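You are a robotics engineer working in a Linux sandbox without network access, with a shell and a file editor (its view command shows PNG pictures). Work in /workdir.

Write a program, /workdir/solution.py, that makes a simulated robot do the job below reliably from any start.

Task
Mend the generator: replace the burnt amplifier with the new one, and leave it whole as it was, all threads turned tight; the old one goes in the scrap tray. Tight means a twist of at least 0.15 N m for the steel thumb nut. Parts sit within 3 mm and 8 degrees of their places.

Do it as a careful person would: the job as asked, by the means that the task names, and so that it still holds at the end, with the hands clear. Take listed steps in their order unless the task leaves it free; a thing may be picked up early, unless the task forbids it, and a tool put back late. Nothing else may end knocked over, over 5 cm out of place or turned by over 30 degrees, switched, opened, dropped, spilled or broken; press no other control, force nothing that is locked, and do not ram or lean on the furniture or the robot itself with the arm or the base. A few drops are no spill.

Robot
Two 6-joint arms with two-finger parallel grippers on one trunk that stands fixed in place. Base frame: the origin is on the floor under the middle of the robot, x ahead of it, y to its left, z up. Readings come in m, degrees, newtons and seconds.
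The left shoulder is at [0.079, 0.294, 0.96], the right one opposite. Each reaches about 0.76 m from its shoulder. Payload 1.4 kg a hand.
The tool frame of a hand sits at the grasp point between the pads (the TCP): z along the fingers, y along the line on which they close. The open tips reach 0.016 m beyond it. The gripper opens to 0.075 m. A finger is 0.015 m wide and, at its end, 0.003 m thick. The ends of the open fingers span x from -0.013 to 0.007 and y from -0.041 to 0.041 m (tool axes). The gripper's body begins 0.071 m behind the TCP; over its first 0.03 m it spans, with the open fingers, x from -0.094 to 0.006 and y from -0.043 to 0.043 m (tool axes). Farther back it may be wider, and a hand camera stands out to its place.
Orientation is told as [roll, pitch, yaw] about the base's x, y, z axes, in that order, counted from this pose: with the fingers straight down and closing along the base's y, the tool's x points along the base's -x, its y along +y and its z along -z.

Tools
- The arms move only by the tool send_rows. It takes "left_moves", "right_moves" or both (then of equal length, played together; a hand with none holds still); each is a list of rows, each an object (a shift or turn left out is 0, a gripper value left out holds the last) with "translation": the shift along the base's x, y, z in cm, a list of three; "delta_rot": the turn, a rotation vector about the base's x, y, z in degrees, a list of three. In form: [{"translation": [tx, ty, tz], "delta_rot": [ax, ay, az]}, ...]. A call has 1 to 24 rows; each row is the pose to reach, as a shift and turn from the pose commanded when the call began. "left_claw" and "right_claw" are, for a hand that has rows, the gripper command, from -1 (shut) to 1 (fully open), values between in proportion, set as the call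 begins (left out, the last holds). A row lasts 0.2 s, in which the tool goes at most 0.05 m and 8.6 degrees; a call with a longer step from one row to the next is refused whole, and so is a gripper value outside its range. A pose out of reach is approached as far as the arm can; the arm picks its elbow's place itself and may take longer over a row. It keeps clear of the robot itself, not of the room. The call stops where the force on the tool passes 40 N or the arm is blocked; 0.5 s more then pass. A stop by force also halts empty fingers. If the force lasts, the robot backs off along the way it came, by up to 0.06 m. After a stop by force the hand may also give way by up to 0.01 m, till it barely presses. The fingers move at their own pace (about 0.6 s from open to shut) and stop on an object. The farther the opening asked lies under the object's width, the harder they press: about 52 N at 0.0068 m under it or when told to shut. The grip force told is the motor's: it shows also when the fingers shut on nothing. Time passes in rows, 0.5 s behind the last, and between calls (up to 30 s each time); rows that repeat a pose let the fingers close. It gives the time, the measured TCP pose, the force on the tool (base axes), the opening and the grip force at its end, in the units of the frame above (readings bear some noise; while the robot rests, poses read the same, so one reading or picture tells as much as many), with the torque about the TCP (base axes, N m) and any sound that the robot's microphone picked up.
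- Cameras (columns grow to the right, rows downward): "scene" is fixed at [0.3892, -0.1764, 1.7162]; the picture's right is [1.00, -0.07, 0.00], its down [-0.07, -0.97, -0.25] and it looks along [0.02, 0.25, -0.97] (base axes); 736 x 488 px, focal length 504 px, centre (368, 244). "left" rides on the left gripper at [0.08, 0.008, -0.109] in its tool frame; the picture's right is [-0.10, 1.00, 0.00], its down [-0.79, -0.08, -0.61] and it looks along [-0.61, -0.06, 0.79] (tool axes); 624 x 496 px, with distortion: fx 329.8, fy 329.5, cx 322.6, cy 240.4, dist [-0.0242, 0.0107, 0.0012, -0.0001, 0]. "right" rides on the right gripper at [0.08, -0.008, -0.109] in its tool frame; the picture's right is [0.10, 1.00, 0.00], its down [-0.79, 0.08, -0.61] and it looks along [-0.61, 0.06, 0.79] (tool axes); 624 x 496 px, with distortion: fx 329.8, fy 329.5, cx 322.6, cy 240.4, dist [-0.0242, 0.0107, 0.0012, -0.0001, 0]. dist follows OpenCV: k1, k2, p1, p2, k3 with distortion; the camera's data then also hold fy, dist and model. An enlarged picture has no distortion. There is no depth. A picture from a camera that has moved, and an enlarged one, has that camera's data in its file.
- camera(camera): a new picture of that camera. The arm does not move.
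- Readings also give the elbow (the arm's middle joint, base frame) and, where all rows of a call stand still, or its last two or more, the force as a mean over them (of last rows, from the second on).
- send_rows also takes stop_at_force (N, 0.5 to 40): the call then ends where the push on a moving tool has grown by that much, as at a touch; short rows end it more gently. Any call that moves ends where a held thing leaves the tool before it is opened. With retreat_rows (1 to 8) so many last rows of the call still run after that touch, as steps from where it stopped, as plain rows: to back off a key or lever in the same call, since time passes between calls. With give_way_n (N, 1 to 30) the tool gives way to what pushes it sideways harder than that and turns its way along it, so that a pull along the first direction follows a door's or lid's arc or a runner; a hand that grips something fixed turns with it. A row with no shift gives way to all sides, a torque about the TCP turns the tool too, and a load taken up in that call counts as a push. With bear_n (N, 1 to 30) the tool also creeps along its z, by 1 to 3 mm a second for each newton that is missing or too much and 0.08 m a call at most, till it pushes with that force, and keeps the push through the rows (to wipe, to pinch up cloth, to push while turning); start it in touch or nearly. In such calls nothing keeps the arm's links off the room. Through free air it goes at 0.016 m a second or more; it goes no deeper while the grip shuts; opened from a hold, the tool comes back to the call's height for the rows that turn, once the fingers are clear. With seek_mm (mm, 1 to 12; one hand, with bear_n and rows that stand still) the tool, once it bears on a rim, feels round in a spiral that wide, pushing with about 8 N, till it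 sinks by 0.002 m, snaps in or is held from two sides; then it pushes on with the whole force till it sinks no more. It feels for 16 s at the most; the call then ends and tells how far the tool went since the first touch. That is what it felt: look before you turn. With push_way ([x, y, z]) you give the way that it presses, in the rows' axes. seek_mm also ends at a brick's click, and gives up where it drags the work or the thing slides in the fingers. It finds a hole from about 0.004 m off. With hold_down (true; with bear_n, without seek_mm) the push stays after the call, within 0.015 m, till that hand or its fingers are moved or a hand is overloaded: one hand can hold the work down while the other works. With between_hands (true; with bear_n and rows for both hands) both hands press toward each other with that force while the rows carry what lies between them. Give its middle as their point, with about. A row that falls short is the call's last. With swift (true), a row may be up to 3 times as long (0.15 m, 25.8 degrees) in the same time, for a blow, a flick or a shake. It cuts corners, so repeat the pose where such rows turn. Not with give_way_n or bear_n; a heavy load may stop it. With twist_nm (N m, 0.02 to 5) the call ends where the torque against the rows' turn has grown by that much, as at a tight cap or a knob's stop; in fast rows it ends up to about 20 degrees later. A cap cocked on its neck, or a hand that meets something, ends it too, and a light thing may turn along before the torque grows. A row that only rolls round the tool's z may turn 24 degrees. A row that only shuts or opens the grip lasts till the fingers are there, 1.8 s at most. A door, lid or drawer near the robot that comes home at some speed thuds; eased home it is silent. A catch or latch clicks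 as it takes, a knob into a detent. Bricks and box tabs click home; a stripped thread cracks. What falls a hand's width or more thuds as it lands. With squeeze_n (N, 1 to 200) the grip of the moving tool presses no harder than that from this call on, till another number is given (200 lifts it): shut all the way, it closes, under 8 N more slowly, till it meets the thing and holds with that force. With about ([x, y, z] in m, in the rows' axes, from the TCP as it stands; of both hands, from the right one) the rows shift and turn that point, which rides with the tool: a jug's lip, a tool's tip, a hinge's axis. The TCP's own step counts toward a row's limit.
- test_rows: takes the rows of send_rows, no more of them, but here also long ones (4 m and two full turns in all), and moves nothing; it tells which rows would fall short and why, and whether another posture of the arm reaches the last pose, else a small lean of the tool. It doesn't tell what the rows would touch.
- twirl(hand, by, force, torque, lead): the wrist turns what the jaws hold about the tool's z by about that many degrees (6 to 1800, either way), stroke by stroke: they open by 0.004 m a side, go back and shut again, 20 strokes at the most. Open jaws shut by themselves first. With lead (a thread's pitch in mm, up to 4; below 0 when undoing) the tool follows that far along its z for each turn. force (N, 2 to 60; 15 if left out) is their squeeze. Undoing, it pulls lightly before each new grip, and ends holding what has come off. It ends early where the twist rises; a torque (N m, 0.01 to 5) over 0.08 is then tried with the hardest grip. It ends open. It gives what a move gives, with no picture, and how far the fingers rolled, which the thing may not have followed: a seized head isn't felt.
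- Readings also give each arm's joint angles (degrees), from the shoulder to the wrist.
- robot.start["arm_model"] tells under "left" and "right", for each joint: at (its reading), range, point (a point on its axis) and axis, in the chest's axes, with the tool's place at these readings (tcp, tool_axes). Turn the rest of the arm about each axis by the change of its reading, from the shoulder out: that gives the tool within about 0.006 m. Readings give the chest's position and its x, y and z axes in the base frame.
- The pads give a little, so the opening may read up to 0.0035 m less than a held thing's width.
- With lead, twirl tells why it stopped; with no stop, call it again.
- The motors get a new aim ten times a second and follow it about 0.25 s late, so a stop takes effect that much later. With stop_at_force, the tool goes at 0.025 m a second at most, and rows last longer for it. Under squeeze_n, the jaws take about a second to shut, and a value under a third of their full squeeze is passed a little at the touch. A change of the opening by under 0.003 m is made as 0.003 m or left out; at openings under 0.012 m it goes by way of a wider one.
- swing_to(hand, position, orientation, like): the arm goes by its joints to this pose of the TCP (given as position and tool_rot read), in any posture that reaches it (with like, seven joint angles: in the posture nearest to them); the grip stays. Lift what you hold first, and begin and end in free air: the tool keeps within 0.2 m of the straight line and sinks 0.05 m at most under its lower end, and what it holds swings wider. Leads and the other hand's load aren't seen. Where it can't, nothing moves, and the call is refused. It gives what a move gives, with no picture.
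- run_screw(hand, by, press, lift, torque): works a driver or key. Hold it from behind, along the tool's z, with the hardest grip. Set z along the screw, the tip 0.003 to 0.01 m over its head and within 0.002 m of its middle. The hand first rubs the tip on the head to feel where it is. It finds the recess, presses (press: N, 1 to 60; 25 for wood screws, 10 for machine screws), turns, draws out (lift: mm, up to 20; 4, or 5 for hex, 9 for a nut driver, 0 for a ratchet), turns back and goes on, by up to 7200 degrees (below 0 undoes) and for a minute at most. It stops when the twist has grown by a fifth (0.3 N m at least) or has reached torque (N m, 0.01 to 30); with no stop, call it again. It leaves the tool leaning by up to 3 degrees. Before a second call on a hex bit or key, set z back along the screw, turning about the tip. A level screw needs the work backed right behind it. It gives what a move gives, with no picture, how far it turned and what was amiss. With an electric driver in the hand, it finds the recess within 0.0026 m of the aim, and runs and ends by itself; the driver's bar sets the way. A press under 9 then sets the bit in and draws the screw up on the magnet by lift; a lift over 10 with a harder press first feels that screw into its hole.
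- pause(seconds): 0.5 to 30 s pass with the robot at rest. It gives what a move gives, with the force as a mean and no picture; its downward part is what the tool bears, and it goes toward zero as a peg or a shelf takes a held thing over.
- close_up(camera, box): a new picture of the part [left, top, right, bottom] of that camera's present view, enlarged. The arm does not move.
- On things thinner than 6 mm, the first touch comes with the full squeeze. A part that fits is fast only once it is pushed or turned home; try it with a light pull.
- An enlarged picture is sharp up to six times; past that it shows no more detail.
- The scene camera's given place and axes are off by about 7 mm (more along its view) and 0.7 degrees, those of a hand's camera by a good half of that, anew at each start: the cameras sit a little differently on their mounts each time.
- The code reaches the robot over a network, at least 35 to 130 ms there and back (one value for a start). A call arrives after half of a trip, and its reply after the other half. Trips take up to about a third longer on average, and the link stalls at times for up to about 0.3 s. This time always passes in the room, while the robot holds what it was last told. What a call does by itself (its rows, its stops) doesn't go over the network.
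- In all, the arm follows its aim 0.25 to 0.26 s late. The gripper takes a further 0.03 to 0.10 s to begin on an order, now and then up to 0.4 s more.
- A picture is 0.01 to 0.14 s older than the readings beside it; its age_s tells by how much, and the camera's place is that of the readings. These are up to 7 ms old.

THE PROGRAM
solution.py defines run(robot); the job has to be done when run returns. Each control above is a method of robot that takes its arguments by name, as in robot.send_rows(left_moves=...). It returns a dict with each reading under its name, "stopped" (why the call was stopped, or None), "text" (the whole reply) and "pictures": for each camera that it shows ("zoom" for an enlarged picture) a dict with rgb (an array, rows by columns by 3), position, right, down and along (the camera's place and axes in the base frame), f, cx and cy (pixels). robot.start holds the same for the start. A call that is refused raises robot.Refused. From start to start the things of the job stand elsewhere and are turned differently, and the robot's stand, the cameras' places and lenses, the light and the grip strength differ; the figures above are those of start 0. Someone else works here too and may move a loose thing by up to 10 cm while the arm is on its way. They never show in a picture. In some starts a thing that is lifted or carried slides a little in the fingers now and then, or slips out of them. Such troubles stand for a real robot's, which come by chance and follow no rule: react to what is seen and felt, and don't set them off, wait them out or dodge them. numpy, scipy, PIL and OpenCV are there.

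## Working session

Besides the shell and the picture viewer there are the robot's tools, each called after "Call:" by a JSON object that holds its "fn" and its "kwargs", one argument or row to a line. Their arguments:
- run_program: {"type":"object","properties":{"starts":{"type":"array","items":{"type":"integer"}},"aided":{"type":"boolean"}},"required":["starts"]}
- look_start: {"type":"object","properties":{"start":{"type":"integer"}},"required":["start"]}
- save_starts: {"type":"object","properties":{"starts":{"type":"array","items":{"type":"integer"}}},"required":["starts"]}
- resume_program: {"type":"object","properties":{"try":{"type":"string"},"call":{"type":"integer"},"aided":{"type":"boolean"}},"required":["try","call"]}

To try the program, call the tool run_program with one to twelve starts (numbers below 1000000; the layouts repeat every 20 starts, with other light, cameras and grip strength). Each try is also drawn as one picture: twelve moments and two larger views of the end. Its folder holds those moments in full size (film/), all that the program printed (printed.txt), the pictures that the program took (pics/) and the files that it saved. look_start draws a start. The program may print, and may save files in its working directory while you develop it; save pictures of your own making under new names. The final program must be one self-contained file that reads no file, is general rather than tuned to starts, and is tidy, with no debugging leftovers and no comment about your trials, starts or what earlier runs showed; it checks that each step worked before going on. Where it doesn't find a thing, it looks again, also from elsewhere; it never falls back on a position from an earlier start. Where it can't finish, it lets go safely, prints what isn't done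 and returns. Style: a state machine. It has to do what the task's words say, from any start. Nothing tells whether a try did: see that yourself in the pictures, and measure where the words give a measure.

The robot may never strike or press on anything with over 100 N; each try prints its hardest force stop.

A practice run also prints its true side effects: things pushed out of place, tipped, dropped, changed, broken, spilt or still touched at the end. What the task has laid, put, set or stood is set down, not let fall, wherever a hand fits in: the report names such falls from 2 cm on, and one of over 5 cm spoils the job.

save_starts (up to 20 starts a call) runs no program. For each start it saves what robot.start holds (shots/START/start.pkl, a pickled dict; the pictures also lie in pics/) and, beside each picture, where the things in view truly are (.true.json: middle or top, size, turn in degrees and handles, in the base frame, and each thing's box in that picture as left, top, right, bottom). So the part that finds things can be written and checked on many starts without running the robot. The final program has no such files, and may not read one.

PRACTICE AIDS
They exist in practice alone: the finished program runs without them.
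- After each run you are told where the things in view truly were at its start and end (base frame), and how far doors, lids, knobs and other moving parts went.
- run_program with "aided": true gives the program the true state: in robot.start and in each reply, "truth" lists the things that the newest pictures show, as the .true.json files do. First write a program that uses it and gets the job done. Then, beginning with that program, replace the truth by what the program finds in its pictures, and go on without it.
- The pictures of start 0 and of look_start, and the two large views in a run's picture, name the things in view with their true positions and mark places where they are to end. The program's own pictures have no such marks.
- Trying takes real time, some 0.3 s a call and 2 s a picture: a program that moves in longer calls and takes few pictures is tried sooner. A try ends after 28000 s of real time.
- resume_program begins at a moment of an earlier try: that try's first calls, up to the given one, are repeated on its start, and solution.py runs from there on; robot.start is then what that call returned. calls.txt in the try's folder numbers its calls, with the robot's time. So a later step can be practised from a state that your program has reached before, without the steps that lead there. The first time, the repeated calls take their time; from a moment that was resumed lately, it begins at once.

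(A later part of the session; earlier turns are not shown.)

```bash
cd /workdir && cat src/c_vision.py src/d_arm.py
```

```text
# ------------------------------------------------------------------------------------ vision

class Picture:
    """A picture, the pose of its camera and the pixels that the hand hides."""

    def __init__(self, data):
        self.image = cv2.GaussianBlur(np.asarray(data["rgb"], np.float32), (0, 0), 0.7)
        self.size = np.array(self.image.shape[1::-1])
        self.focal = np.array([data["f"], data.get("fy", data["f"])])
        self.centre = np.array([data["cx"], data["cy"]]) - 0.5
        self.distortion = data.get("dist", np.zeros(5))
        self.pose = frame(1000 * np.array(data["position"]) - MAT_LEVEL * UP,
                          square_axes([data["right"], data["down"], data["along"]]))
        self.hidden = np.zeros(self.image.shape[:2], np.uint8)

    def pixels(self, points):
        """Where points of the world lie in the picture."""
        local = (points - self.pose[:3, 3]) @ self.pose[:3, :3]
        x, y = np.moveaxis(local[..., :2] / np.maximum(local[..., 2:], 1), -1, 0)
        k1, k2, p1, p2, k3 = self.distortion
        r2 = np.minimum(x * x + y * y, 2.5)
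        scale = 1 + r2 * (k1 + r2 * (k2 + r2 * k3))
        bent = np.stack([x * scale + 2 * p1 * x * y + p2 * (r2 + 2 * x * x),
                         y * scale + p1 * (r2 + 2 * y * y) + 2 * p2 * x * y], -1)
        return np.clip(bent * self.focal + self.centre, -2e4, 2e4)

    def box_round(self, points, margin):
        """The part of the picture, in its own proportions, that holds the points."""
        pixels = self.pixels(points)
        low, high = pixels.min(0) - margin, pixels.max(0) + margin
        half = self.size / 2 * np.clip(((high - low) / self.size).max(), 1 / 6, 1)
        middle = np.clip((low + high) / 2, half, self.size - half)
        return [int(round(v)) for v in (*(middle - half), *(middle + half))]

    def hide(self, solid):
        hull = cv2.convexHull(np.round(self.pixels(solid)).astype(np.int32))
        cv2.fillConvexPoly(self.hidden, hull, 1)
        cv2.polylines(self.hidden, [hull], True, 1, 5)

    def without(self, solids):
        picture = copy(self)
        picture.hidden = self.hidden.copy()
        for solid in solids:
            picture.hide(solid)
        return picture

    def shows(self, pixels):
        inside = ((pixels > 3) & (pixels < self.size - 4)).all(-1)
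        column, row = np.moveaxis(np.clip(np.round(pixels).astype(int), 0, self.size - 1), -1, 0)
        return inside & (self.hidden[row, column] == 0)

    def colours(self, pixels):
        x, y = np.moveaxis(pixels.astype(np.float32), -1, 0)
        return cv2.remap(self.image, x, y, cv2.INTER_LINEAR, borderMode=cv2.BORDER_REPLICATE)

    def squarely(self, points):
        """Logarithms of the colours at a grid of points; NaN where they are not in view."""
        pixels = self.pixels(points)
        return np.where(self.shows(pixels)[..., None], np.log(self.colours(pixels) + 6), np.nan)


def grid(cells, step):
    """Level points round the origin, indexed by y and x."""
    offsets = np.arange(-cells, cells + 1) * float(step)
    return np.stack([*np.meshgrid(offsets, offsets), np.zeros((len(offsets),) * 2)], -1)


def search(picture, kind, around, radius, yaws, handicap=lambda places: 0):
    """Slides and turns a shape in the plane of a pose; yields scores and their poses, the best first."""
    patches, span, step = kind.patches, kind.span, kind.span / 2
    cells = int(radius / step)
    border = int((length(patches[:, :2], axis=1).max() + span) / step) + 2
    planes = {z: picture.squarely(carry(around, grid(cells + border, step) + z * UP)) for z in set(patches[:, 2])}
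    layers = {key: planes[key[0]] @ np.float32(key[1:]) if any(key[1:]) else planes[key[0]]
              for key in {(row[2], *row[9:]) for row in patches}}
    places = grid(cells, step)
    best, best_yaw = np.full(places.shape[:2], -np.inf), np.zeros(places.shape[:2])
    for yaw in yaws if kind.period else (0,):
        sides = [np.round((patches[:, :3] + s * span * patches[:, 3:6]) @ turn(yaw * UP).T / step)
                 .astype(int)[:, :2] + border for s in (-1, 1)]
        total = np.zeros(places.shape[:2], np.float32)
        for row, *spots in zip(patches, *sides, np.roll(sides[1], 1, 0)):
            inner, outer, beside = (layers[(row[2], *row[9:])][y:y + len(places), x:x + len(places)] for x, y in spots)
            contrast = inner - outer
            if not row[9:].any():
                contrast = length(contrast, axis=2) - length(outer - beside, axis=2)
            total += np.nan_to_num(np.tanh(2.5 * contrast), copy=False)
        best_yaw[total > best], best = yaw, np.maximum(best, total)
    scores = best / len(patches) - handicap(carry(around, places))
    while True:
        cell = np.unravel_index(scores.argmax(), scores.shape)
        yield scores[cell], around @ level(places[cell], best_yaw[cell])
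        scores[length(places - places[cell], axis=-1) < kind.size[1] / 2] = -np.inf


def project_edges(picture, pose, edges):
    """For each edge of a shape: its pixel, and the directions along it and outwards across it."""
    pixels, ahead, outside = (picture.pixels(carry(pose, edges[:, :3] + 0.1 * way))
                              for way in (0, edges[:, 6:9], edges[:, 3:6]))
    along = (ahead - pixels) / (length(ahead - pixels, axis=1, keepdims=True) + 1e-9)
    across = along[:, ::-1] * (1, -1)
    return pixels, along, across * np.sign((across * (outside - pixels)).sum(1, keepdims=True))


def slide(picture, kind, pose):
    """Slides a shape across the view, whichever way it lies; gives the best score and the pose for it."""
    edges, span = kind.sketch(carry(invert(pose), [picture.pose[:3, 3]])[0])
    pixels, _, across = project_edges(picture, pose, edges)
    scale = picture.focal[0] / carry(invert(picture.pose), [pose[:3, 3]])[0, 2]
    shifts = grid(11, span).reshape(-1, 3)
    inner, outer = (picture.colours(pixels[:, None] + scale * (shifts[:, :2] + s * span * across[:, None])) + 6
                    for s in (-1, 1))
    fall = np.log(inner / outer)
    contrast = np.where(edges[:, 9:].any(1)[:, None], (fall * edges[:, None, 9:]).sum(2), length(fall, axis=2))
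    scores = np.tanh(2.5 * contrast).mean(0)
    return scores.max(), frame(picture.pose[:3, :3] @ shifts[scores.argmax()]) @ pose


def trace_edges(picture, pose, edges, reach):
    """For each edge of a shape: the best match across it, that direction, and whether one was found."""
    pixels, along, across = project_edges(picture, pose, edges)
    offsets = np.arange(-reach - 2, reach + 2.01, 0.5)
    samples = pixels[:, None] + offsets[:, None] * across[:, None]
    profile = sum(picture.colours(samples + side * along[:, None]) for side in (-1.5, 0, 1.5)) / 3
    fall, offsets = profile[:, :-4] - profile[:, 4:], offsets[2:-2]
    strength = np.where(edges[:, 9:].any(1)[:, None], (fall * edges[:, None, 9:]).sum(2),
                        length(fall, axis=2) / 1.7)
    peak = (strength >= np.roll(strength, 1, 1)) & (strength > np.roll(strength, -1, 1))
    merit = (peak * strength * np.exp(-0.5 * (offsets / reach) ** 2))[:, 2:-2]
    best, each = merit.argmax(1) + 2, np.arange(len(edges))
    before, top, after = (strength[each, best + k] for k in (-2, 0, 2))
    offset = offsets[best] + np.clip(0.5 * (before - after) / np.minimum(before - 2 * top + after, -1e-6), -1, 1)
    matches = pixels + offset[:, None] * across
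    return matches, across, (merit.max(1) > 4) & picture.shows(matches)


@dataclass
class Fit:
    pose: np.ndarray
    matched: float          # share of the edges in view that lie on an edge of the picture
    seen: float             # share of the edges that are in view
    pinned: float           # share that matches in the direction in which the edges hold it least

    @property
    def good(self):
        return self.matched > 0.55 and self.seen > 0.25

    @property
    def merit(self):
        return self.matched * self.seen ** 0.3

    @property
    def certainty(self):
        """Stricter than the merit: a few parallel lines, which many things have, count for little."""
        return (self.matched + min(self.matched, self.pinned)) / 2 * self.seen ** 0.4


def fit(picture, outline, guess, reach, doubt, rough=0.25):
    """Fits a shape to the picture's edges.

    reach: how far (mm) its edges may lie from the guess. doubt: how far each of the three shifts
    and three turns, in the shape's own axes, is expected to be off.
    """
    scale = picture.focal[0] / length(picture.pose[:3, 3] - guess[:3, 3])
    grain = max(1.0, rough * scale)
    prior = np.diag(1 / np.square(np.array(doubt, float)))
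    change, pose = np.zeros(6), guess
    trials = np.vstack([np.zeros(6), 1e-3 * np.eye(6)])
    for span in np.geomspace(max(reach * scale, 2 * grain), 2 * grain, 6):
        edges = outline(carry(invert(pose), picture.pose[None, :3, 3])[0])
        matches, across, found = trace_edges(picture, pose, edges, span)
        for sharpness in (2, 3, 4, 5):
            pixels = picture.pixels(carry(guess @ nudge(change + trials), edges[:, :3]))
            misses = ((pixels - matches) * across).sum(2)
            slopes = (misses[1:] - misses[0]) / 1e-3
            weights = found / (1 + (misses[0] / max(0.6 * grain, span / sharpness)) ** 2) ** 2 / grain ** 2
            change = change - np.linalg.solve((slopes * weights) @ slopes.T + prior,
                                              slopes @ (weights * misses[0]) + prior @ change)
        pose = guess @ nudge(change)
    in_view = picture.shows(pixels[0])
    hits = found & in_view & (abs(misses[0]) < grain)
    firmness = [np.linalg.eigvalsh(across[some].T @ across[some])[0] for some in (hits, in_view)]
    return Fit(pose, hits.sum() / max(in_view.sum(), 1), in_view.mean(), firmness[0] / max(firmness[1], 1))


# --------------------------------------------------------------------------------------- arm

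class Arm:
    """One soft arm, with a model of where its hand truly is that its camera keeps up to date."""

    JOINTS = [0, 1, 3, 4, 5, 6]
    FRICTION = np.array([.3, .9, -.75, .55, .45, .5])       # the lag at which each joint sticks
    STIFFNESS = np.radians([80, 80, 80, 10, 10, 10])        # N m for a degree
    # Offsets of the joints, of the arm's foot and of the tool: first doubt, and drift per look.
    DOUBT = np.array([1, 1, 1, 3, 2, 2, 25, 25, 12, .6, .6, 3, 2, 1, 3, .3, .3, .3])
    DRIFT = np.array([.03] * 6 + [.3, .3, .1, .01, .01, .03] + [0] * 6)
    WRIST = [(-44, 0, -110), (-44, 0, -200)]                # in the tool frame
    BODY = 255.0                # the wrist stays beyond this x, clear of the robot's body
    NEAREST = 190.0             # that the grasp point comes to the arm's foot

    def __init__(self, robot, side):
        self.robot, self.side = robot, side
        start, model = robot.start, robot.start["arm_model"][side]
        chest = frame(1000 * np.array(start["chest position"]) - MAT_LEVEL * UP, square_axes(start["chest axes"]))
        self.pivots = carry(chest, 1000 * np.array(model["point"])[self.JOINTS])
        axes = np.array(model["axis"])[self.JOINTS] @ chest[:3, :3].T
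        self.axes = axes / length(axes, axis=1, keepdims=True)
        self.zero = np.array(model["at"])[self.JOINTS]
        self.tool = chest @ frame(1000 * np.array(model["tcp"]), square_axes(model["tool_axes"]))
        self.limits = np.array(model["range"])[self.JOINTS].T
        self.foot = self.pivots[0, :2]
        self.take_reading(start)
        self.command = self.read                    # as the robot counts it
        self.sag = np.zeros(6)                      # of the reading from the command
        self.mount = invert(self.read) @ Picture(start["pictures"][side]).pose
        self.mount_checked = False
        self.offsets = np.zeros(18)
        self.covariance = np.diag(self.DOUBT ** 2)
        self.remainder = np.eye(4)                  # what the offsets left of the last look
        self.looks = 0
        self.held = None
        self.whole_view = None
        self.heard = set()
        self.refused = []                           # goals that the arm turned out not to reach

    def take_reading(self, reply):
        value = lambda name: np.array(reply[f"{self.side}_{name}"], float)
        axes = Rotation.from_euler("xyz", value("tool_rot"), degrees=True).as_matrix() @ FINGERS_DOWN
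        self.read = frame(1000 * value("position") - MAT_LEVEL * UP, axes)
        self.joints = value("joint angles")[self.JOINTS]
        self.opening = 1000 * float(value("opening"))
        self.force, self.torque = value("contact_force"), value("moment")

    # ---- kinematics, for any number of postures at once

    def chain(self, joints):
        """The tool's pose, and its change (shift, turn) for a degree of each joint."""
        link, pivots, axes = np.eye(4), [], []
        for k, (pivot, axis) in enumerate(zip(self.pivots, self.axes)):
            spin = turn((joints[..., k, None] - self.zero[k]) * axis)
            link = link @ frame(pivot - spin @ pivot, spin)
            pivots.append(link[..., :3, :3] @ pivot + link[..., :3, 3])
            axes.append(link[..., :3, :3] @ axis)
        tool, pivots, axes = link @ self.tool, np.stack(pivots, -2), np.stack(axes, -2)
        return tool, np.concatenate([np.radians(np.cross(axes, tool[..., None, :3, 3] - pivots)), axes], -1)

    def posture(self, poses):
        """Joint angles for poses, and how far each is from the end of the arm's range."""
        bearing = self.bearing(poses[..., :3, 3])
        roll = (yaw_of(poses) - bearing + 180) % 360 - 180
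        joints = np.stack(np.broadcast_arrays(bearing * self.axes[0, 2], 45.0, 85.0, 45.0, 90.0,
                                              roll * np.sign(self.axes[5, 2])), -1)
        weight = np.array([1, 1, 1, 3, 3, 3])
        for _ in range(14):
            tool, slopes = self.chain(joints)
            slopes, miss = slopes * weight, gap(poses, tool) * weight
            step = np.linalg.solve(slopes @ np.swapaxes(slopes, -1, -2) + 0.01 * np.eye(6),
                                   slopes @ miss[..., None])[..., 0]
            joints = joints + step * 25 / np.maximum(abs(step).max(-1, keepdims=True), 25)
            joints[..., 2] = np.maximum(joints[..., 2], 10)
        room = np.minimum(joints - self.limits[0], self.limits[1] - joints) - (0, 0, 22, 0, 0, 5)
        return joints, np.where(length(miss, axis=-1) < 1, room.min(-1), -90)

    def truly(self, read, joints, offsets):
        slopes = self.chain(joints + offsets[..., :6] / 2)[1]
        bent = moved(read, (offsets[..., None, :6] @ slopes)[..., 0, :])
        return nudge(offsets[..., 6:12]) @ bent @ nudge(offsets[..., 12:])

    @property
    def pose(self):
        """Where the hand truly is."""
        return self.remainder @ self.truly(self.read, self.joints, self.offsets)

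    def reading_at(self, poses, rounds=3):
        """What the arm reads when the hand truly is at the poses."""
        read = poses
        for _ in range(rounds):
            joints = self.posture(read)[0]
            read = read @ invert(self.remainder @ self.truly(read, joints, self.offsets)) @ poses
        return read

    def reach(self, poses):
        """Degrees to spare in the joints, at the poses and over them; and the turn of the wrist."""
        read = self.reading_at(np.array([poses, aloft(poses)]), 1)
        joints, room = self.posture(read)
        barred = length(poses[..., :2, 3] - self.foot, axis=-1) < self.NEAREST
        barred |= carry(read[0], self.WRIST)[..., 0].min(-1) < self.BODY
        for miss in (gap(read[0], goal) for goal in self.refused):
            barred |= (length(miss[..., :2], axis=-1) < 25) & (length(miss[..., 3:], axis=-1) < 20)
        return np.where(barred, -90, room.min(0)), joints[0, ..., 5]

    def bearing(self, places):
        out = places[..., :2] - self.foot
        return np.degrees(np.arctan2(out[..., 1], out[..., 0]))

    def learn(self, seen):
        """Takes in a pose of the hand that its camera measured (an iterated Kalman step)."""
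        covariance, before = self.covariance + np.diag(self.DRIFT ** 2), self.offsets
        noise = np.diag(np.square([.8, .8, .8, .25, .25, .25]))
        trials = np.vstack([np.zeros(18), 1e-3 * np.eye(18)])
        for _ in range(3):
            misses = gap(self.truly(self.read, self.joints, self.offsets + trials), seen)
            slopes = (misses[1:] - misses[0]).T / 1e-3
            gain = covariance @ slopes.T @ invert(slopes @ covariance @ slopes.T + noise)
            self.offsets = before + gain @ (slopes @ (self.offsets - before) - misses[0])
        self.covariance = covariance - gain @ slopes @ covariance
        self.remainder = seen @ invert(self.truly(self.read, self.joints, self.offsets))
        self.looks += 1

    # ---- camera

    def picture(self, around=None):
        """A picture from the hand's camera; with points of the world, an enlarged one of these."""
        if around is None:
            picture = self.whole_view = Picture(self.robot.camera(camera=self.side)["pictures"][self.side])
        else:
            self.whole_view.pose = self.pose @ self.mount
            box = self.whole_view.box_round(around, 12)
            picture = Picture(self.robot.close_up(camera=self.side, box=box)["pictures"]["zoom"])
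        if not self.mount_checked:
            picture.pose = self.mount
            fingers = fit(picture, lambda eye: finger_outline(self.opening), np.eye(4), 9, [10] * 3 + [.25] * 3)
            if not fingers.good:
                raise Trouble(f"the {self.side} camera does not show the fingers clearly")
            self.mount, self.mount_checked = invert(fingers.pose) @ self.mount, True
        picture.pose = self.pose @ self.mount
        for solid in hand_solids(self.opening):
            picture.hide(carry(self.pose, solid))
        return picture

    # ---- motion

    def send(self, commands, opening=None, **options):
        """Plays commands. Tells whether a stop on twist ended them; any other stop is trouble."""
        pace = 3 if options.get("swift") else 1
        commands = self.relieved(np.array(commands))
        commands = [row for start, end in zip([self.command, *commands], commands)
                    for row in self.straight(start, end, 48 * pace, 8.4 * pace)]
        for first in range(0, len(commands), 24):
            part = np.array(commands[first:first + 24])
            rows = [{"translation": list(row[:3] / 10), "delta_rot": list(row[3:])}
                    for row in gap(part, self.command)]
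            call = {f"{self.side}_moves": rows, **options}
            if opening is not None and first == 0:
                call[f"{self.side}_claw"] = float(np.clip(opening / 37.5 - 1, -1, 1))
            reply = self.robot.send_rows(**call)
            self.take_reading(reply)
            self.heard.update(re.findall(r"\w+", " ".join(re.findall(r"heard:(.*)", reply["text"]))))
            short = re.search(r"out of reach.*?row (\d+)", reply["text"])
            if short and not reply["stopped"]:
                self.command = [self.command, *part][int(short[1]) - 1]
                self.refused.append(commands[-1])
                raise Trouble(f"the {self.side} arm does not reach that far")
            self.command = self.read if reply["stopped"] else part[-1]
            if reply["stopped"] and "twist_nm" in options and self.holding:
                return True
            if reply["stopped"]:
                raise Trouble(f"the {self.side} arm stopped: {reply['stopped']}")
        return False

    def relieved(self, commands):
        """The commands, leant outwards where the wrist could not bend far enough for them."""
        leans = np.arange(0, 30, 0.5)
        for k in np.flatnonzero(self.posture(commands)[1] < 0):
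            axis = turn(self.bearing(commands[k, :3, 3]) * UP) @ (0, -1, 0)
            trials = moved(commands[k], np.outer(leans, (0, 0, 0, *axis)))
            commands[k] = trials[(self.posture(trials)[1] > 0).argmax()]
        return commands

    def aim(self, poses, force=0.0):
        """Commands under which the hand rests at the poses, bearing down with that force."""
        read = self.reading_at(poses)
        slopes = self.chain(self.posture(read)[0])[1]
        lag = -np.asarray(force)[..., None] * np.degrees(slopes[..., 2]) / 1000 / self.STIFFNESS
        return moved(read, self.sag + (lag[..., None, :] @ slopes)[..., 0, :])

    def straight(self, start, end, step, angle=8.0):
        change = gap(end, start)
        count = int(max(length(change[:3]) / step, length(change[3:]) / angle)) + 1
        return list(moved(start, np.outer(np.arange(1, count + 1) / count, change)))

    def shaken(self, commands, amounts):
        """Commands with a to and fro in each joint that frees it from its friction."""
        swing = self.FRICTION @ self.chain(self.posture(commands[-1])[0])[1]
        return list(moved(np.array(commands), np.outer(amounts, swing)))

    def ending(self, command, calm):
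        amounts = (0, 2, -1.8, 1.6, -1.4, 1.2, -1, .7, 0) if calm else (0,)
        return self.shaken([command] * len(amounts), amounts)

    def go(self, pose, step=25.0, force=0.0):
        """Straight to a pose."""
        rows = self.straight(self.command, self.aim(pose, force), step)
        self.send(rows + rows[-1:])

    def travel(self, pose, calm=False, opening=None):
        """Up to a safe height, across by the joints, and straight down to a pose."""
        rows, goal = [self.command], self.aim(pose)
        if self.pose[2, 3] < TRAVEL_HEIGHT - 5:
            rows += self.straight(self.command, self.aim(aloft(self.pose)), 25)
        ends = np.array([rows[-1], self.aim(aloft(pose))])
        path = self.chain(np.linspace(*self.posture(ends)[0], 201))[0]
        path = moved(path, np.linspace(*gap(ends, path[[0, -1]]), 201))
        path[:, 2, 3] = np.maximum(path[:, 2, 3], ends[:, 2, 3].min())
        steps, pace = gap(path[1:], path[:-1]), 36 if self.held is None else 20
        effort = np.cumsum(np.maximum(length(steps[:, :3], axis=1) / pace, length(steps[:, 3:], axis=1) / 7.4))
        rows += list(path[1:][np.searchsorted(effort, np.linspace(0, effort[-1], int(effort[-1]) + 2)[1:])])
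        rows += [rows[-1]] + self.straight(rows[-1], goal, 25)
        self.send(rows[1:] + self.ending(goal, calm), opening)

    def ease(self, pose, step=3.0, force=None):
        """Slowly and exactly to a pose close by; gives the miss.

        With a force the hand is meant to bear on something there. In free air the miss corrects
        later aims.
        """
        rows = self.straight(self.command, self.aim(pose, force or 0), step, 3)
        fading = [-1.6, 1.45, -1.3, 1.15, -1, .85, -.6, 0]
        amounts = [1.6 * (-1) ** k for k in range(len(rows))][::-1] + fading
        self.send(self.shaken(rows + rows[-1:] * len(fading), amounts))
        if force is None:
            self.sag += np.clip(gap(self.command, self.read) - self.sag, -8, 8) * (.5, .5, .4, .4, .4, .4)
        return pose[:3, 3] - self.pose[:3, 3]

    def settle(self, pose, within=1.2):
        for _ in range(3):
            if length(self.ease(pose) * (1, 1, .6)) < within:
                break

    def shoulder_stroke(self):
        """Shift and turn of the hand for each degree by which the shoulder alone lowers it."""
        slope = self.chain(self.joints)[1][1]
        return -np.sign(slope[2]) * slope

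    def grip(self, opening, squeeze=200):
        self.send([self.command], opening, squeeze_n=squeeze)

    @property
    def holding(self):
        return self.held is not None and self.held.kind.fills(self.opening)

    def rolling(self, pose, by, step, rise=0.0):
        """Poses that turn the hand about the vertical through its grasp point."""
        shares = np.linspace(0, 1, int(np.ceil(abs(by) / step)) + 1)[1:]
        return moved(pose, np.outer(shares, (0, 0, rise, 0, 0, by)))
```

```bash
cd /workdir && cat src/e_bench.py
```

```text
# ------------------------------------------------------------------------------------- bench

@dataclass(eq=False)
class Thing:
    name: str
    make: Kind
    seat: tuple = None          # its place in the generator
    fitted: bool = False
    rise: float = 0.0           # how far a nut is up its thread
    fallen: bool = False        # it left the fingers by itself and has not been set upright since
    attitude: Kind = None       # how it lies then, once that has been seen
    pose: np.ndarray = None     # in the world, while it lies loose
    grip: np.ndarray = None     # in the tool frame, while it is held

    @property
    def kind(self):
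        return self.attitude or self.make


class Generator:
    """The case and whatever is fitted on top of it, as one thing."""

    name, make, fitted, fallen = "generator", OPEN_CASE, False, False

    def __init__(self, cover, knobs, nuts):
        self.cover, self.parts = cover, [cover, *knobs, *nuts]
        self.pose = self.grip = None
        self.home = None        # where it stood before it was drawn near

    def outline(self, eye):
        return np.vstack([outline_at(frame(part.seat + part.rise * UP), part.kind.outline, eye)
                          for part in self.parts if part.fitted])

    @property
    def kind(self):
        if not self.cover.fitted:
            return OPEN_CASE
        patches = [posed(part.kind.patches, frame(part.seat))
                   for part in self.parts if part.fitted and part.kind is not NUT]
        return replace(OPEN_CASE, period=360, outline=self.outline, patches=np.vstack(patches), span=7)


class Bench:
    """What is known of the things on the bench, and the looking that keeps it true."""

    MIDDLE, CELL, CELLS = np.array([400.0, 50.0, 0.0]), 4.0, 130    # of the map of the mat

    def __init__(self, robot):
        self.robot = robot
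        self.arms = [Arm(robot, side) for side in ("left", "right")]
        self.cover = Thing("cover", COVER, COVER_SEAT, True)
        self.knobs = [Thing(f"{name} knob", KNOB, seat, True) for name, seat in zip(("pitch", "volume"), KNOB_SEATS)]
        self.nuts = [Thing(f"{name} nut", NUT, seat, True) for name, seat in zip(("left", "right"), NUT_SEATS)]
        self.burnt = Thing("burnt amplifier", BURNT_AMPLIFIER, AMPLIFIER_SEAT, True)
        self.new = Thing("new amplifier", NEW_AMPLIFIER, AMPLIFIER_SEAT)
        self.tray = Thing("scrap tray", TRAY)
        self.generator = Generator(self.cover, self.knobs, self.nuts)
        self.things = [self.generator, self.cover, *self.knobs, *self.nuts, self.burnt, self.new, self.tray]
        self.cells = self.MIDDLE + grid(self.CELLS, self.CELL)
        self.bare = np.zeros(self.cells.shape[:2], bool)    # where the mat itself was seen
        self.overview = None                                # the last whole picture of the scene
        self.sightings = []                                 # of a fallen thing, as long as they led to nothing
        self.working = None                                 # the arm that is over the bench

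    def seat_of(self, thing):
        return self.generator.pose @ frame(thing.seat)

    def pose_of(self, thing):
        return raised(self.seat_of(thing), thing.rise) if thing.fitted else thing.pose

    def standing(self, but=None):
        """The things that stand on the bench by themselves."""
        return [thing for thing in self.things if thing is not but and thing.pose is not None
                and not thing.fitted and not thing.fallen and thing.grip is None]

    def box_of(self, thing):
        return carry(self.pose_of(thing), box_corners(thing.kind.size))

    def in_tray(self, thing):
        return (abs((invert(self.tray.pose) @ thing.pose)[:2, 3]) < np.array(TRAY.size[:2]) / 2 - 12).all()

    def nearest_arm(self, pose):
        return min(self.arms, key=lambda arm: length(pose[:2, 3] - arm.foot))

    # ---- the map of the mat

    def lookup(self, layer, points):
        index = np.round((points - self.MIDDLE)[..., :2] / self.CELL).astype(int) + self.CELLS
        column, row = np.moveaxis(np.clip(index, 0, 2 * self.CELLS), -1, 0)
        return layer[row, column]

    def footprint(self, pose, size):
        return (abs(carry(invert(pose), self.cells)[..., :2]) < np.array(size[:2]) / 2).all(-1)

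    def depth_in(self, layer):
        """For each cell, how far it lies inside the marked ones."""
        return self.CELL * cv2.distanceTransform(layer.astype(np.uint8), cv2.DIST_L2, 5)

    def beyond_mat(self):
        """For each cell, how far it lies outside the mat."""
        mat = np.full(self.bare.shape, not self.bare.any(), np.uint8)
        if self.bare.any():
            cv2.fillConvexPoly(mat, cv2.convexHull(cv2.findNonZero(self.bare.astype(np.uint8))), 1)
        return self.depth_in(mat == 0)

    def relief(self):
        """For each cell, the height of the floor on which a small thing would come to rest."""
        generator, closed = self.generator.pose, self.cover.fitted
        boss = length(self.cells - carry(generator, [(*BOSS, 0)]), axis=-1) < 20
        return np.select([boss & closed, self.footprint(generator, np.subtract(OPEN_CASE.size, 8))],
                         [BOSS_TOP, COVER_TOP if closed else CASE_FLOOR])

    def chart(self, picture):
        """Adds to the map what has the colour of the mat round the generator and hangs together with it."""
        colours = picture.squarely(self.cells)
        under = self.footprint(self.generator.pose, OPEN_CASE.size)
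        sample = colours[(self.bare | self.footprint(self.generator.pose, (260, 200))) & ~under]
        sample = sample[np.isfinite(sample[:, 0])]
        if len(sample) < 100:
            return
        off = np.nan_to_num(colours - np.median(sample, 0), nan=9)
        alike = (np.ptp(off, axis=-1) < 0.13) & (abs(off.mean(-1)) < 0.55)
        alike = cv2.morphologyEx(alike.astype(np.uint8), cv2.MORPH_OPEN, np.ones((3, 3), np.uint8))
        near = self.footprint(self.generator.pose, np.add(OPEN_CASE.size, 16))
        labels = cv2.connectedComponents((alike | self.bare | near).astype(np.uint8))[1]
        mat = (labels == labels[under][0]).astype(np.uint8)
        self.bare = cv2.morphologyEx(mat, cv2.MORPH_CLOSE, np.ones((3, 3), np.uint8)) > 0

    # ---- points of view

    def scene(self, around=None):
        """A picture from the fixed camera; with points of the world, an enlarged one of these."""
        if around is None:
            self.overview = Picture(self.robot.camera(camera="scene")["pictures"]["scene"])
            return self.overview
        box = self.overview.box_round(around, 12)
        return Picture(self.robot.close_up(camera="scene", box=box)["pictures"]["zoom"])

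    def view(self, arm, around=None):
        picture = arm.picture(around)
        if arm.held is not None:
            picture.hide(carry(arm.pose @ arm.held.grip, box_corners(arm.held.kind.size)))
        return picture

    def vantage(self, arm, point, height, swing=0.0):
        """A pose of the hand from which its camera looks outwards at a point, leaning if that is far."""
        lean, shift = np.array(list(product((0, 12, 24, 36), (0, 25, 50, *range(-40, -281, -40)))), float).T
        back = 10 + height * np.tan(np.radians(lean)) - np.minimum(shift, 0)
        place = np.outer(np.maximum(shift, 0), (1, 0, 0)) + point * (1, 1, 0) + height * UP
        poses = (level(place, arm.bearing(point)) @ frame(np.outer(back, (-1, 0, 0)), turn(np.outer(lean, (0, -1, 0))))
                 @ hand_down((0, 0, 0), swing))
        return poses[np.argmin(lean + 0.6 * abs(shift) + 50 * np.maximum(4 - arm.reach(poses)[0], 0))]

    def lookouts(self, arm):
        """Poses from which an arm sees the bench: from close to its foot, then all round the generator."""
        side = np.sign(arm.foot[1])
        poses = [level((*arm.foot, 0), -bearing * side) @ hand_down((210, 0, 200)) for bearing in (50, 0)]
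        if self.generator.pose is not None:
            poses += [self.vantage(arm, self.generator.pose[:3, 3], 170, swing) for swing in (0, -55, 55, -100, 100)]
        return poses

    def views(self):
        """Ways to look over the whole bench, one camera after the other; and the leeway that each needs."""
        yield self.scene, 2
        for arm in sorted(self.arms, key=lambda arm: -arm.looks):
            for pose in self.lookouts(arm):
                self.employ(arm)
                with suppress(Trouble):
                    arm.travel(pose, opening=70)
                yield partial(self.view, arm), 2 if arm.looks else 7
            self.rest(arm)
            yield self.scene, 2

    def rest(self, arm):
        """Takes an arm back and to its own side, out of the way."""
        side = np.sign(arm.foot[1])
        pose = hand_down((*(arm.foot + (130, 150 * side)), 205), 49 * side)
        if length(arm.pose[:3, 3] - pose[:3, 3]) > 50:
            arm.travel(pose)

    def employ(self, arm):
        """Makes room for an arm."""
        for other in self.arms:
            if other is not arm:
                self.rest(other)
        self.working = arm

    def calibrate(self, arm):
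        """Pins down an arm's offsets by three views of the generator."""
        for height, swing in ((150, 0), (130, 45), (130, -45), (115, 0), (170, 25), (170, -25)):
            if arm.looks < 3:
                self.employ(arm)
                with suppress(Trouble):
                    arm.travel(self.vantage(arm, self.generator.pose[:3, 3], height, swing), opening=70)
                    self.chart(self.sight(arm))
        if arm.looks < 3:
            raise Trouble(f"the {arm.side} camera gets no clear view of the generator")

    # ---- the generator, which also tells each arm where its hand is

    def sight(self, arm, disturbed=False):
        """Looks at the generator from the hand. That corrects the hand's pose, or else, where the
        generator may have moved or plainly has, the generator's."""
        generator, kind = self.generator, self.generator.kind
        picture = self.view(arm)
        found = fit(picture, kind.outline, generator.pose, 5, [3, 3, 3, 1, 1, 1])
        if arm.looks < 2 or disturbed or not found.good:
            found = self.match(picture, kind, generator.pose, [15, 15, 15, 5, 5, 5], 140, range(-45, 46, 3))
        if not found.good:
            raise Trouble("the generator is not in view")
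        surprise = gap(found.pose, generator.pose)
        if arm.looks >= 3 and (disturbed or length(surprise[:2]) > 5 or abs(surprise[5]) > 1.5):
            generator.pose = on_mat(found.pose)
        correction = generator.pose @ invert(found.pose)
        arm.learn(correction @ arm.pose)
        picture.pose = correction @ picture.pose
        return picture

    # ---- loose, fitted and held things

    def match(self, picture, kind, guess, doubt, radius=0, yaws=(0,)):
        """The best fit of a thing from a guess; with a radius, also from searches round the guess,
        there and nearer to and farther from the camera."""
        doubt = np.multiply(doubt, (1, 1, 1, 1, 1, 1 if kind.period else 0.001))
        sight, fits = picture.pose[:3, 3] - guess[:3, 3], []
        for nearer in (None, 0, -1, 1, -2, 2) if radius else (None,):
            start = guess
            if nearer is not None:
                plane = frame(nearer * doubt[2] * sight / length(sight)) @ guess
                start = next(search(picture, kind, plane, radius, yaws))[1]
            fits += [fit(picture, kind.outline, start @ level((x, y, 0), yaw), kind.reach, doubt, kind.rough)
                     for x, y, yaw in kind.aliases]
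            best = max(fits, key=lambda found: found.merit)
            if best.good and best.matched > 0.85:
                break
        return best

    def measure(self, look, thing, guess, leeway=1.0, evidence=0.15):
        """Takes the exact pose of a loose thing from an enlarged picture, if it is near the guess.

        Gives the share of its edges that match; it was found if that is over its kind's likeness.
        """
        kind = thing.kind
        picture = look(carry(guess, box_corners(np.add(kind.size, (16, 16, 0)))))
        found = self.match(picture, kind, guess, leeway * np.array([5, 5, 3, .7, .7, 6]), 8, range(-9, 10, 3))
        matched = found.matched * (found.matched * found.seen > evidence)
        if matched > kind.likeness:
            thing.pose = found.pose if thing.fallen else level(found.pose[:3, 3], yaw_of(found.pose))
        return matched

    def suspects(self, kind, floors, radius):
        """The likeliest poses for a thing, the best first.

        A floor is a picture, a pose in whose plane it is searched, and a map of what speaks against each place.
        """
        yaws = np.arange(-kind.period / 2, kind.period / 2, 6)
        searches = [search(picture, kind, around, radius, yaws, partial(self.lookup, handicap))
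                    for picture, around, handicap in floors]
        return [guess for score, guess in islice(merge(*searches, key=lambda result: -result[0]), 5) if score > 0.22]

    def detect(self, look, picture, thing, around, radius, leeway=1.0):
        """Searches a picture for a thing that stands upright, and checks the likeliest places enlarged."""
        others = [other for other in self.standing(but=thing) if (thing, other) != (self.burnt, self.tray)]
        floor = picture.without(map(self.box_of, others)), around, self.beyond_mat() > 30
        return any(self.measure(look, thing, guess, leeway, 0.4) > thing.kind.likeness
                   for guess in self.suspects(thing.kind, [floor], radius))

    def find(self, thing):
        around = level(self.MIDDLE, 0 if thing.pose is None else yaw_of(thing.pose))
        if not any(self.detect(look, look(), thing, around, 400, leeway) for look, leeway in self.views()):
            raise Trouble(f"the {thing.name} is nowhere to be seen")

    def inspect(self, arm, thing):
        """Measures a loose thing from above; it may have been moved since it was last seen."""
        for swing in (0, 50):
            height = (85 if thing.kind.size[0] < 50 else 125) + swing
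            arm.travel(self.vantage(arm, thing.pose[:3, 3], height, swing), opening=70)
            if self.detect(partial(self.view, arm), self.view(arm), thing, on_mat(thing.pose), 140):
                return
        if thing.kind.attitudes:
            thing.fallen = True
        else:
            self.find(thing)
        raise Trouble(f"the {thing.name} was not where it had been")

    def offset_of(self, arm, thing):
        """How far a part in the generator is from its seat; None if it is not seen there."""
        seat = self.pose_of(thing)
        picture = self.view(arm, carry(seat, box_corners(np.add(thing.kind.size, (12, 12, 0)))))
        found = self.match(picture, thing.kind, seat, [.5, .5, 4, 1, 1, 1])
        return gap(found.pose, seat) if found.good else None

    def regard(self, arm):
        """Measures how the held thing sits in the fingers."""
        kind, guess = arm.held.kind, arm.pose @ arm.held.grip
        picture = arm.picture(carry(guess, box_corners(np.add(kind.size, (12, 12, 0)))))
        doubt = [3, 3, 3, 2, 2, 2]
        found = self.match(picture, kind, guess, doubt)
        if not found.good:
            found = self.match(picture, kind, guess, np.multiply(doubt, (3, 3, 1, 3, 3, 3)), 15)
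        if found.good:
            arm.held.grip = invert(arm.pose) @ found.pose
        return found.good

    # ---- things that fell

    def recognise(self, picture, kinds, guess):
        """The best fit, and its kind, for a thing that lies in an unknown way near the guess."""
        starts = [(*slide(picture, kind, frame(guess[:3, 3]) @ pose), kind)
                  for kind in kinds for pose in kind.postures()]
        starts.sort(key=lambda start: lean_of(start[1]) / 1000 - start[0])
        fits = [(self.match(picture, kind, pose, [10, 10, 6, 8, 8, 10]), kind) for _, pose, kind in starts[:20]]
        return max(fits, key=lambda pair: pair[0].certainty - lean_of(pair[0].pose) / 1000)

    def spot(self, look, thing, radius):
        """Searches a view for a thing that fell, and takes the most certain sighting if it is good enough.

        It is less likely where the mat never was bare, and where an unsure sighting has led to nothing.
        """
        kinds, relief, beyond = thing.make.attitudes, self.relief(), self.beyond_mat()
        small = [other for other in self.things if other is not thing and other.kind.size[0] < 50
                 and (other in self.standing() or other.fitted and other in self.generator.parts)]
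        picture = look().without(map(self.box_of, small))
        handicap = 0.15 * ~(self.bare | self.footprint(self.tray.pose, (66, 56)) | (beyond > 0)) + (beyond > 90)
        beside = picture.without([carry(self.generator.pose, box_corners((*OPEN_CASE.size[:2], COVER_TOP)))])
        if thing is self.cover:
            relief, beside, handicap = COVER_TOP * (relief > 0), picture, beyond > 90
        floors = [(picture if z else beside, raised(on_mat(thing.pose), z), 2 * handicap + (relief != z))
                  for z in np.unique(relief)]
        best, tried = (0.13, None, None), []
        for guess in chain(*zip_longest(*(self.suspects(kind, floors, radius) for kind in kinds))):
            if guess is None or close_to(guess, tried):
                continue
            tried.append(guess)
            zoom = look(carry(guess, box_corners(np.add(thing.make.size, (24, 24, 6)))))
            found, kind = self.recognise(zoom, kinds, guess)
            margin = found.certainty - kind.likeness - self.lookup(handicap, found.pose[:3, 3])
            margin -= 0.08 * (margin < 0.3) * close_to(found.pose, self.sightings)
            margin -= close_to(found.pose, map(self.pose_of, small))
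            best = max(best, (margin, found.pose, kind), key=lambda sighting: sighting[0])
            if margin > 0.3:
                break
        if best[1] is not None:
            _, thing.pose, thing.attitude = best
        return best[1] is not None

    def seek(self, thing):
        """Finds a thing that fell, and how it lies: from close by where it was lost or is seen from afar."""
        views, height = self.views(), 115 if thing.make.size[0] < 50 else 155
        while True:
            for swing in (0, 50, -50):
                arm, aim = self.nearest_arm(thing.pose), thing.pose[:3, 3]
                self.employ(arm)
                with suppress(Trouble):
                    arm.travel(self.vantage(arm, aim, height + abs(swing), swing), opening=70)
                seen = self.spot(partial(self.view, arm), thing, 160)
                if seen and (swing or length(thing.pose[:2, 3] - aim[:2]) < 70):
                    self.sightings.append(thing.pose)
                    return
            if not any(self.spot(look, thing, 400) for look, _ in views):
                raise Trouble(f"the {thing.name} is nowhere to be seen")
```

```bash
cd /workdir && cat src/f_plan.py src/h_job.py
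```

```text
# ---------------------------------------------------------------------------------- planning

def grasps(kind):
    """Poses of the hand, in a thing's frame, in which it holds the thing; and for each of them
    those from which it can shut on it, which may also lean a little sideways."""
    yaw, pitch = np.array(list(product(kind.yaws, range(-42, 43, 7))), float).T
    roll = np.array((0, -7, 7, -14, 14) if len(kind.yaws) <= 4 else (0,), float)
    lift = lambda angle, half: np.outer(half * abs(np.sin(np.radians(angle))), UP)
    tips = hand_down(kind.hold - TIP * UP + lift(pitch, 6), yaw) @ frame(axes=turn(np.outer(pitch, (0, 1, 0))))
    slanting = frame(lift(roll, kind.width / 2)) @ tips[:, None] @ frame(axes=turn(np.outer(roll, (1, 0, 0))))
    return tips @ frame(-TIP * UP), slanting @ frame(-TIP * UP)


def tips_over(kind, holds):
    """Whether, from each hold, a hand that swings through the vertical turns a toppled thing towards standing."""
    return (holds[..., 0, 2] < -0.5) | (lean_of(holds) > 30) & (kind.tilt == 180)


class Planner:
    """Chooses arms, grasps and places by their cost; what cannot be done costs NEVER."""

    NEVER = 1000.0
    RELAY = 45.0                # of laying a thing down on its way and taking it anew
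    CROSSBAR = 135.0            # the robot's own beam overhangs the bench up to this x

    def __init__(self, bench):
        self.bench = bench

    def obstacles(self, target, seated):
        """Pose, size and corner radius of what stands in the way of a hand at the target."""
        bench = self.bench
        things = [part for part in bench.generator.parts if part.fitted] + ([] if seated else bench.standing())
        return [(bench.pose_of(thing) @ frame(place), size, radius) for thing in things
                if thing is not target and (thing, target) != (bench.cover, bench.generator)
                for place, size, radius in thing.make.solids]

    def cost(self, arm, poses, target, seated=False):
        """Of taking the open hand down to each of the poses."""
        shape, poses = poses.shape[:-2], poses.reshape(-1, 4, 4)
        costs = np.full(len(poses), self.NEVER)
        near = np.flatnonzero(length(poses[:, :2, 3] - arm.foot, axis=1) < 520 + 5 * lean_of(poses))
        if len(near):
            room, wrist = arm.reach(poses[near])
            near, room, wrist = near[room > 1], room[room > 1], wrist[room > 1]
            costs[near] = (lean_of(poses[near]) + 0.04 * abs(wrist) + np.maximum(8 - room, 0)
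                           + self.crowding(poses[near], target, seated))
        return np.minimum(costs, self.NEVER).reshape(shape)

    def crowding(self, poses, target, seated):
        bench = self.bench
        hand = np.unique(hand_points(target.kind.opening).round(), axis=0)
        points = carry(poses, hand)
        over_floor = points[..., 2] - bench.lookup(bench.relief(), points) + 7 - 0.08 * length(hand, axis=1)
        clearance = np.minimum(points[..., 0] - self.CROSSBAR, over_floor).min(-1)
        for pose, size, radius in self.obstacles(target, seated):
            local = carry(invert(pose), points)
            beside = length(np.maximum(abs(local[..., :2]) - np.array(size[:2]) / 2 + radius, 0), axis=-1) - radius
            clearance = np.minimum(clearance, np.maximum(beside, local[..., 2] - size[2]).min(-1))
        low_over_unknown = ((points[..., 2] < 9) & ~bench.lookup(bench.bare, points)).any(-1)
        astray = np.maximum(bench.lookup(bench.beyond_mat(), points).max(-1) - 30, 0)
        costs = 4 * np.maximum(7 - clearance, 0) + 12 * low_over_unknown + astray / 5
        return np.where(clearance < 1, self.NEVER, costs)

    def setting(self, arm, thing, holds, goals, seated):
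        """Cost of setting a thing at each of the goals (poses, penalties) with each hold."""
        costs = np.full((len(holds), len(goals[0])), self.NEVER)
        usable = lean_of(holds) < (6 if seated else 90)
        costs[usable] = self.cost(arm, goals[0] @ holds[usable, None], thing, seated) + goals[1]
        return costs

    def taking(self, thing, arms, onward=None):
        """The best arm and grasp for a thing; onward: for each arm, what each hold costs later."""
        holds, approaches = grasps(thing.kind)
        usable = lean_of(approaches) < (1 if thing.fitted else 90)
        costs = np.full((len(arms), *usable.shape), self.NEVER)
        for cost, arm in zip(costs, arms):
            cost[usable] = self.cost(arm, self.bench.pose_of(thing) @ approaches[usable], thing, thing.fitted)
            cost += 8 * (arm is not self.bench.working)
            if onward is not None:
                cost += onward[arm][:, None]
        if costs.min() >= self.NEVER:
            raise Trouble(f"no hand can get at the {thing.name}")
        index, hold, slant = np.unravel_index(costs.argmin(), costs.shape)
        return arms[index], holds[hold], approaches[hold, slant]

    def elbow_room(self, thing, poses, keep_free=()):
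        """How much bare mat a thing would have all round it at each of the poses."""
        bench = self.bench
        free = bench.bare.copy()
        for pose, size in [*keep_free, *((other.pose, other.kind.size) for other in bench.standing(but=thing))]:
            free &= ~bench.footprint(pose, size)
        points = (grid(5, 0.1) * thing.kind.size).reshape(-1, 3)
        return bench.lookup(bench.depth_in(free), carry(poses, points)).min(-1)

    def free_spots(self, thing, margin, yaws, keep_free=()):
        """Poses on the bare mat where a thing has that margin all round."""
        bench = self.bench
        every = np.s_[::2, ::2] if thing.kind.size[0] > 100 else np.s_[::4, ::4]
        places = bench.cells[every][bench.bare[every]]
        spots = level(places[:, None], yaw_of(bench.generator.pose) + np.array(yaws)).reshape(-1, 4, 4)
        return spots[self.elbow_room(thing, spots, keep_free) > margin]

    def parking(self, arm, thing, grasp, onward=None):
        """Where to lay a thing that the arm holds in that grasp; onward: the next arm and grasps for it."""
        bench, keep_free = self.bench, []
        if thing is not bench.cover and bench.cover.fitted:
            with suppress(Trouble):
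                keep_free.append((self.parking(arm, bench.cover, hand_down(COVER.hold)), np.add(COVER.size, 24)))
        for margin in (28, 18, 9) if thing is not bench.cover else (18, 10, 5):
            spots = self.free_spots(thing, margin, range(0, 360, 30), keep_free)
            away = sum(length(spots[:, :2, 3] - pose[:2, 3], axis=1) for pose in (bench.generator.pose, arm.pose))
            spots, away = spots[np.argsort(away)[:2400]], np.sort(away)[:2400]
            costs = self.cost(arm, spots @ grasp, thing) + away / 20
            if onward is not None:
                costs += self.cost(onward[0], spots[:, None] @ onward[1], thing).min(1, initial=self.NEVER / 2)
            if len(spots) and costs.min() < self.NEVER:
                return spots[costs.argmin()]
        raise Trouble(f"there is no room for the {thing.name}")

    def tipping(self, arm, thing):
        """Where and how to lay a toppled thing: nearly a quarter turn nearer to standing if it is held
        so, and such that it can be taken for the next one."""
        kind, hold = thing.kind, invert(thing.grip)
        axis = np.cross(hold[:3, 2], -UP)
        for lean in (42, 35) if tips_over(kind, hold) else ():
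            tipped = resting(frame(axes=turn(axis / length(axis) * (lean_of(hold) + lean))), kind.size)
            with suppress(Trouble):
                return self.parking(arm, thing, tipped @ hold, (arm, hold[None]) if kind.tilt == 180 else None) @ tipped
        holds = grasps(kind)[0]
        return self.parking(arm, thing, hold, (arm, holds[tips_over(kind, holds)][:4]))

    def seats(self, thing):
        """The poses in which a part is at home; a knob is best put back as it was turned."""
        yaws = np.arange(0, 360, thing.kind.period or 30)
        turned = np.minimum(yaws, 360 - yaws) if thing.kind is KNOB else 0 * yaws
        return self.bench.seat_of(thing) @ level((0, 0, 0), yaws), np.minimum(turned, 30)

    def tray_places(self):
        """Poses for the burnt amplifier on the floor of the tray, and what speaks against each."""
        offsets = [(0, 0), (-12, 0), (12, 0), (0, -9), (0, 9)]
        x, y, yaw, tilt = np.array([(*offset, yaw, tilt) for offset, yaw, tilt
                                    in product(offsets, range(0, 360, 30), (0, -11, 11, -22, 22))], float).T
        tipped = resting(frame(axes=turn(np.outer(tilt, (0, 1, 0)))), BURNT_AMPLIFIER.size)
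        places = level(np.column_stack([x, y, 0 * x + TRAY_FLOOR]), yaw) @ tipped
        return on_mat(self.bench.tray.pose) @ places, abs(tilt) / 2 + np.hypot(x, y) / 2

    def stroke_range(self, arm, place):
        """The widest sweep of the hand's yaw about a point."""
        yaws = arm.bearing(place) + np.arange(-130, 131, 2.0)
        barred = np.flatnonzero(np.r_[True, arm.reach(hand_down(place, yaws))[0] < 1, True])
        widest = np.diff(barred).argmax()
        if barred[widest + 1] - barred[widest] < 30:
            raise Trouble("a nut is out of reach")
        return yaws[barred[widest]], yaws[barred[widest + 1] - 2]

    def workplace(self, arm):
        """The nearest pose of the generator at which the arm can turn both nuts freely."""
        generator = self.bench.generator
        spots = np.concatenate([[generator.pose], self.free_spots(generator, 6, [0])])
        away = length(spots[:, :2, 3] - generator.pose[:2, 3], axis=1)
        ways = moved(generator.pose, np.multiply.outer((.25, .5, .75), gap(spots, generator.pose)))
        passable = (away == 0) | (away < 180) & (self.elbow_room(generator, ways).min(0) > 0)
        spots, away = spots[passable], away[passable]
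        places = carry(spots, np.add(NUT_SEATS, NUT.hold))[:, :, None]
        room = arm.reach(hand_down(places, arm.bearing(places) + (-70, 0, 70)))[0].min((1, 2))
        if room[0] > 8:
            return generator.pose
        return spots[np.argmin(away + 20 * np.maximum(16 - room, 0))]


# --------------------------------------------------------------------------------------- job

class State(Enum):
    SURVEY = "find the things"
    DRAW_NEAR = "bring the generator within reach"
    PULL_KNOBS = "pull off the knobs"
    UNDO_NUTS = "undo the nuts"
    LIFT_COVER = "lift off the cover"
    SCRAP_AMPLIFIER = "lay the burnt amplifier in the scrap tray"
    FIT_AMPLIFIER = "plug in the new amplifier"
    FIT_COVER = "put the cover on"
    TIGHTEN_NUTS = "turn the nuts on tight"
    FIT_KNOBS = "push the knobs on"
    PUT_BACK = "put the generator back in its place"
    DONE = "done"


class Job:
    """The state machine. The method of each state does what is left of its step and gives the next state."""

    ATTEMPTS = 8

    def __init__(self, robot):
        self.robot = robot
        self.bench = Bench(robot)
        self.hands = Hands(self.bench)
        self.state = State.SURVEY
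        self.failures = Counter()
        self.finished = set()           # nuts and knobs that are back for good

    def run(self):
        while self.state is not State.DONE and self.failures[self.state] < self.ATTEMPTS:
            try:
                self.recover()
                self.state = getattr(self, self.state.name.lower())()
            except (Trouble, self.robot.Refused) as trouble:
                print(f"Trouble in '{self.state.value}': {trouble}.")
                self.failures[self.state] += 1
        self.withdraw()

    def recover(self):
        """Empties the hands and clears up what fell, so that every state begins alike."""
        for arm in self.bench.arms:
            if arm.held is not None:
                self.hands.free(arm)
        for thing in self.bench.things:
            if thing.fallen:
                self.hands.rescue(thing)

    def withdraw(self):
        """Lets go, takes the arms away and tells what is left undone."""
        for arm, _ in product(self.bench.arms, range(3)):
            with suppress(Trouble, self.robot.Refused):
                if arm.held is not None:
                    self.hands.free(arm)
                self.bench.rest(arm)
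        left = [state.value for state in list(State)[list(State).index(self.state):-1]]
        print(f"Not done: {'; '.join(left)}." if left else "The generator is mended.")

    def survey(self):
        bench = self.bench
        if bench.generator.pose is None:
            bench.find(bench.generator)
        bench.generator.pose = on_mat(bench.generator.pose)
        arm = bench.nearest_arm(bench.generator.pose)
        for each in sorted(bench.arms, key=lambda each: each is arm):
            bench.calibrate(each)
        bench.employ(arm)
        for pose in bench.lookouts(arm)[4::-1]:
            with suppress(Trouble):
                arm.travel(pose)
            picture = bench.view(arm)
            for thing in (bench.tray, bench.new):
                if thing.pose is None:
                    bench.detect(partial(bench.view, arm), picture, thing, level(bench.MIDDLE), 400, 2)
            bench.chart(picture.without(map(bench.box_of, bench.standing())))
        for thing in (bench.tray, bench.new):
            if thing.pose is None:
                bench.find(thing)
        return State.DRAW_NEAR

    def draw_near(self):
        generator = self.bench.generator
        goal = self.hands.planner.workplace(self.bench.nearest_arm(generator.pose))
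        if goal is not generator.pose:
            self.hands.shift_generator(goal)
        return State.PULL_KNOBS

    def pull_knobs(self):
        for knob in self.bench.knobs:
            if knob.fitted:
                self.hands.park(self.hands.take(knob))
        return State.UNDO_NUTS

    def undo_nuts(self):
        for nut in self.bench.nuts:
            if nut.fitted:
                self.hands.park(self.hands.unscrew(nut))
        return State.LIFT_COVER

    def lift_cover(self):
        if self.bench.cover.fitted:
            self.hands.park(self.hands.take(self.bench.cover))
        return State.SCRAP_AMPLIFIER

    def scrap_amplifier(self):
        if not self.scrapped():
            self.hands.lay(*self.hands.fetch(self.bench.burnt, self.hands.planner.tray_places(), seated=False))
            if not self.scrapped():
                raise Trouble("the burnt amplifier is not in the scrap tray")
        return State.FIT_AMPLIFIER

    def scrapped(self):
        """Looks at the tray, and tells whether the burnt amplifier lies in it."""
        bench, burnt, tray = self.bench, self.bench.burnt, self.bench.tray
        arm = bench.nearest_arm(tray.pose)
        bench.employ(arm)
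        bench.inspect(arm, tray)
        if burnt.fitted:
            return False
        bench.detect(partial(bench.view, arm), bench.view(arm), burnt, raised(on_mat(tray.pose), TRAY_FLOOR), 30)
        return bench.in_tray(burnt)

    def fit_amplifier(self):
        self.hands.fit_part(self.bench.new)
        return State.FIT_COVER

    def fit_cover(self):
        self.hands.fit_part(self.bench.cover)
        return State.TIGHTEN_NUTS

    def tighten_nuts(self):
        for nut in self.bench.nuts:
            if not nut.fitted:
                self.hands.fit_part(nut)
            if nut not in self.finished:
                self.hands.screw_down(nut)
                self.finished.add(nut)
        return State.FIT_KNOBS

    def fit_knobs(self):
        for knob in self.bench.knobs:
            if knob not in self.finished:
                self.hands.fit_part(knob)
                self.finished.add(knob)
        return State.PUT_BACK

    def put_back(self):
        if self.bench.generator.home is not None:
            self.hands.shift_generator(self.bench.generator.home)
        return State.DONE


def run(robot):
    Job(robot).run()
```

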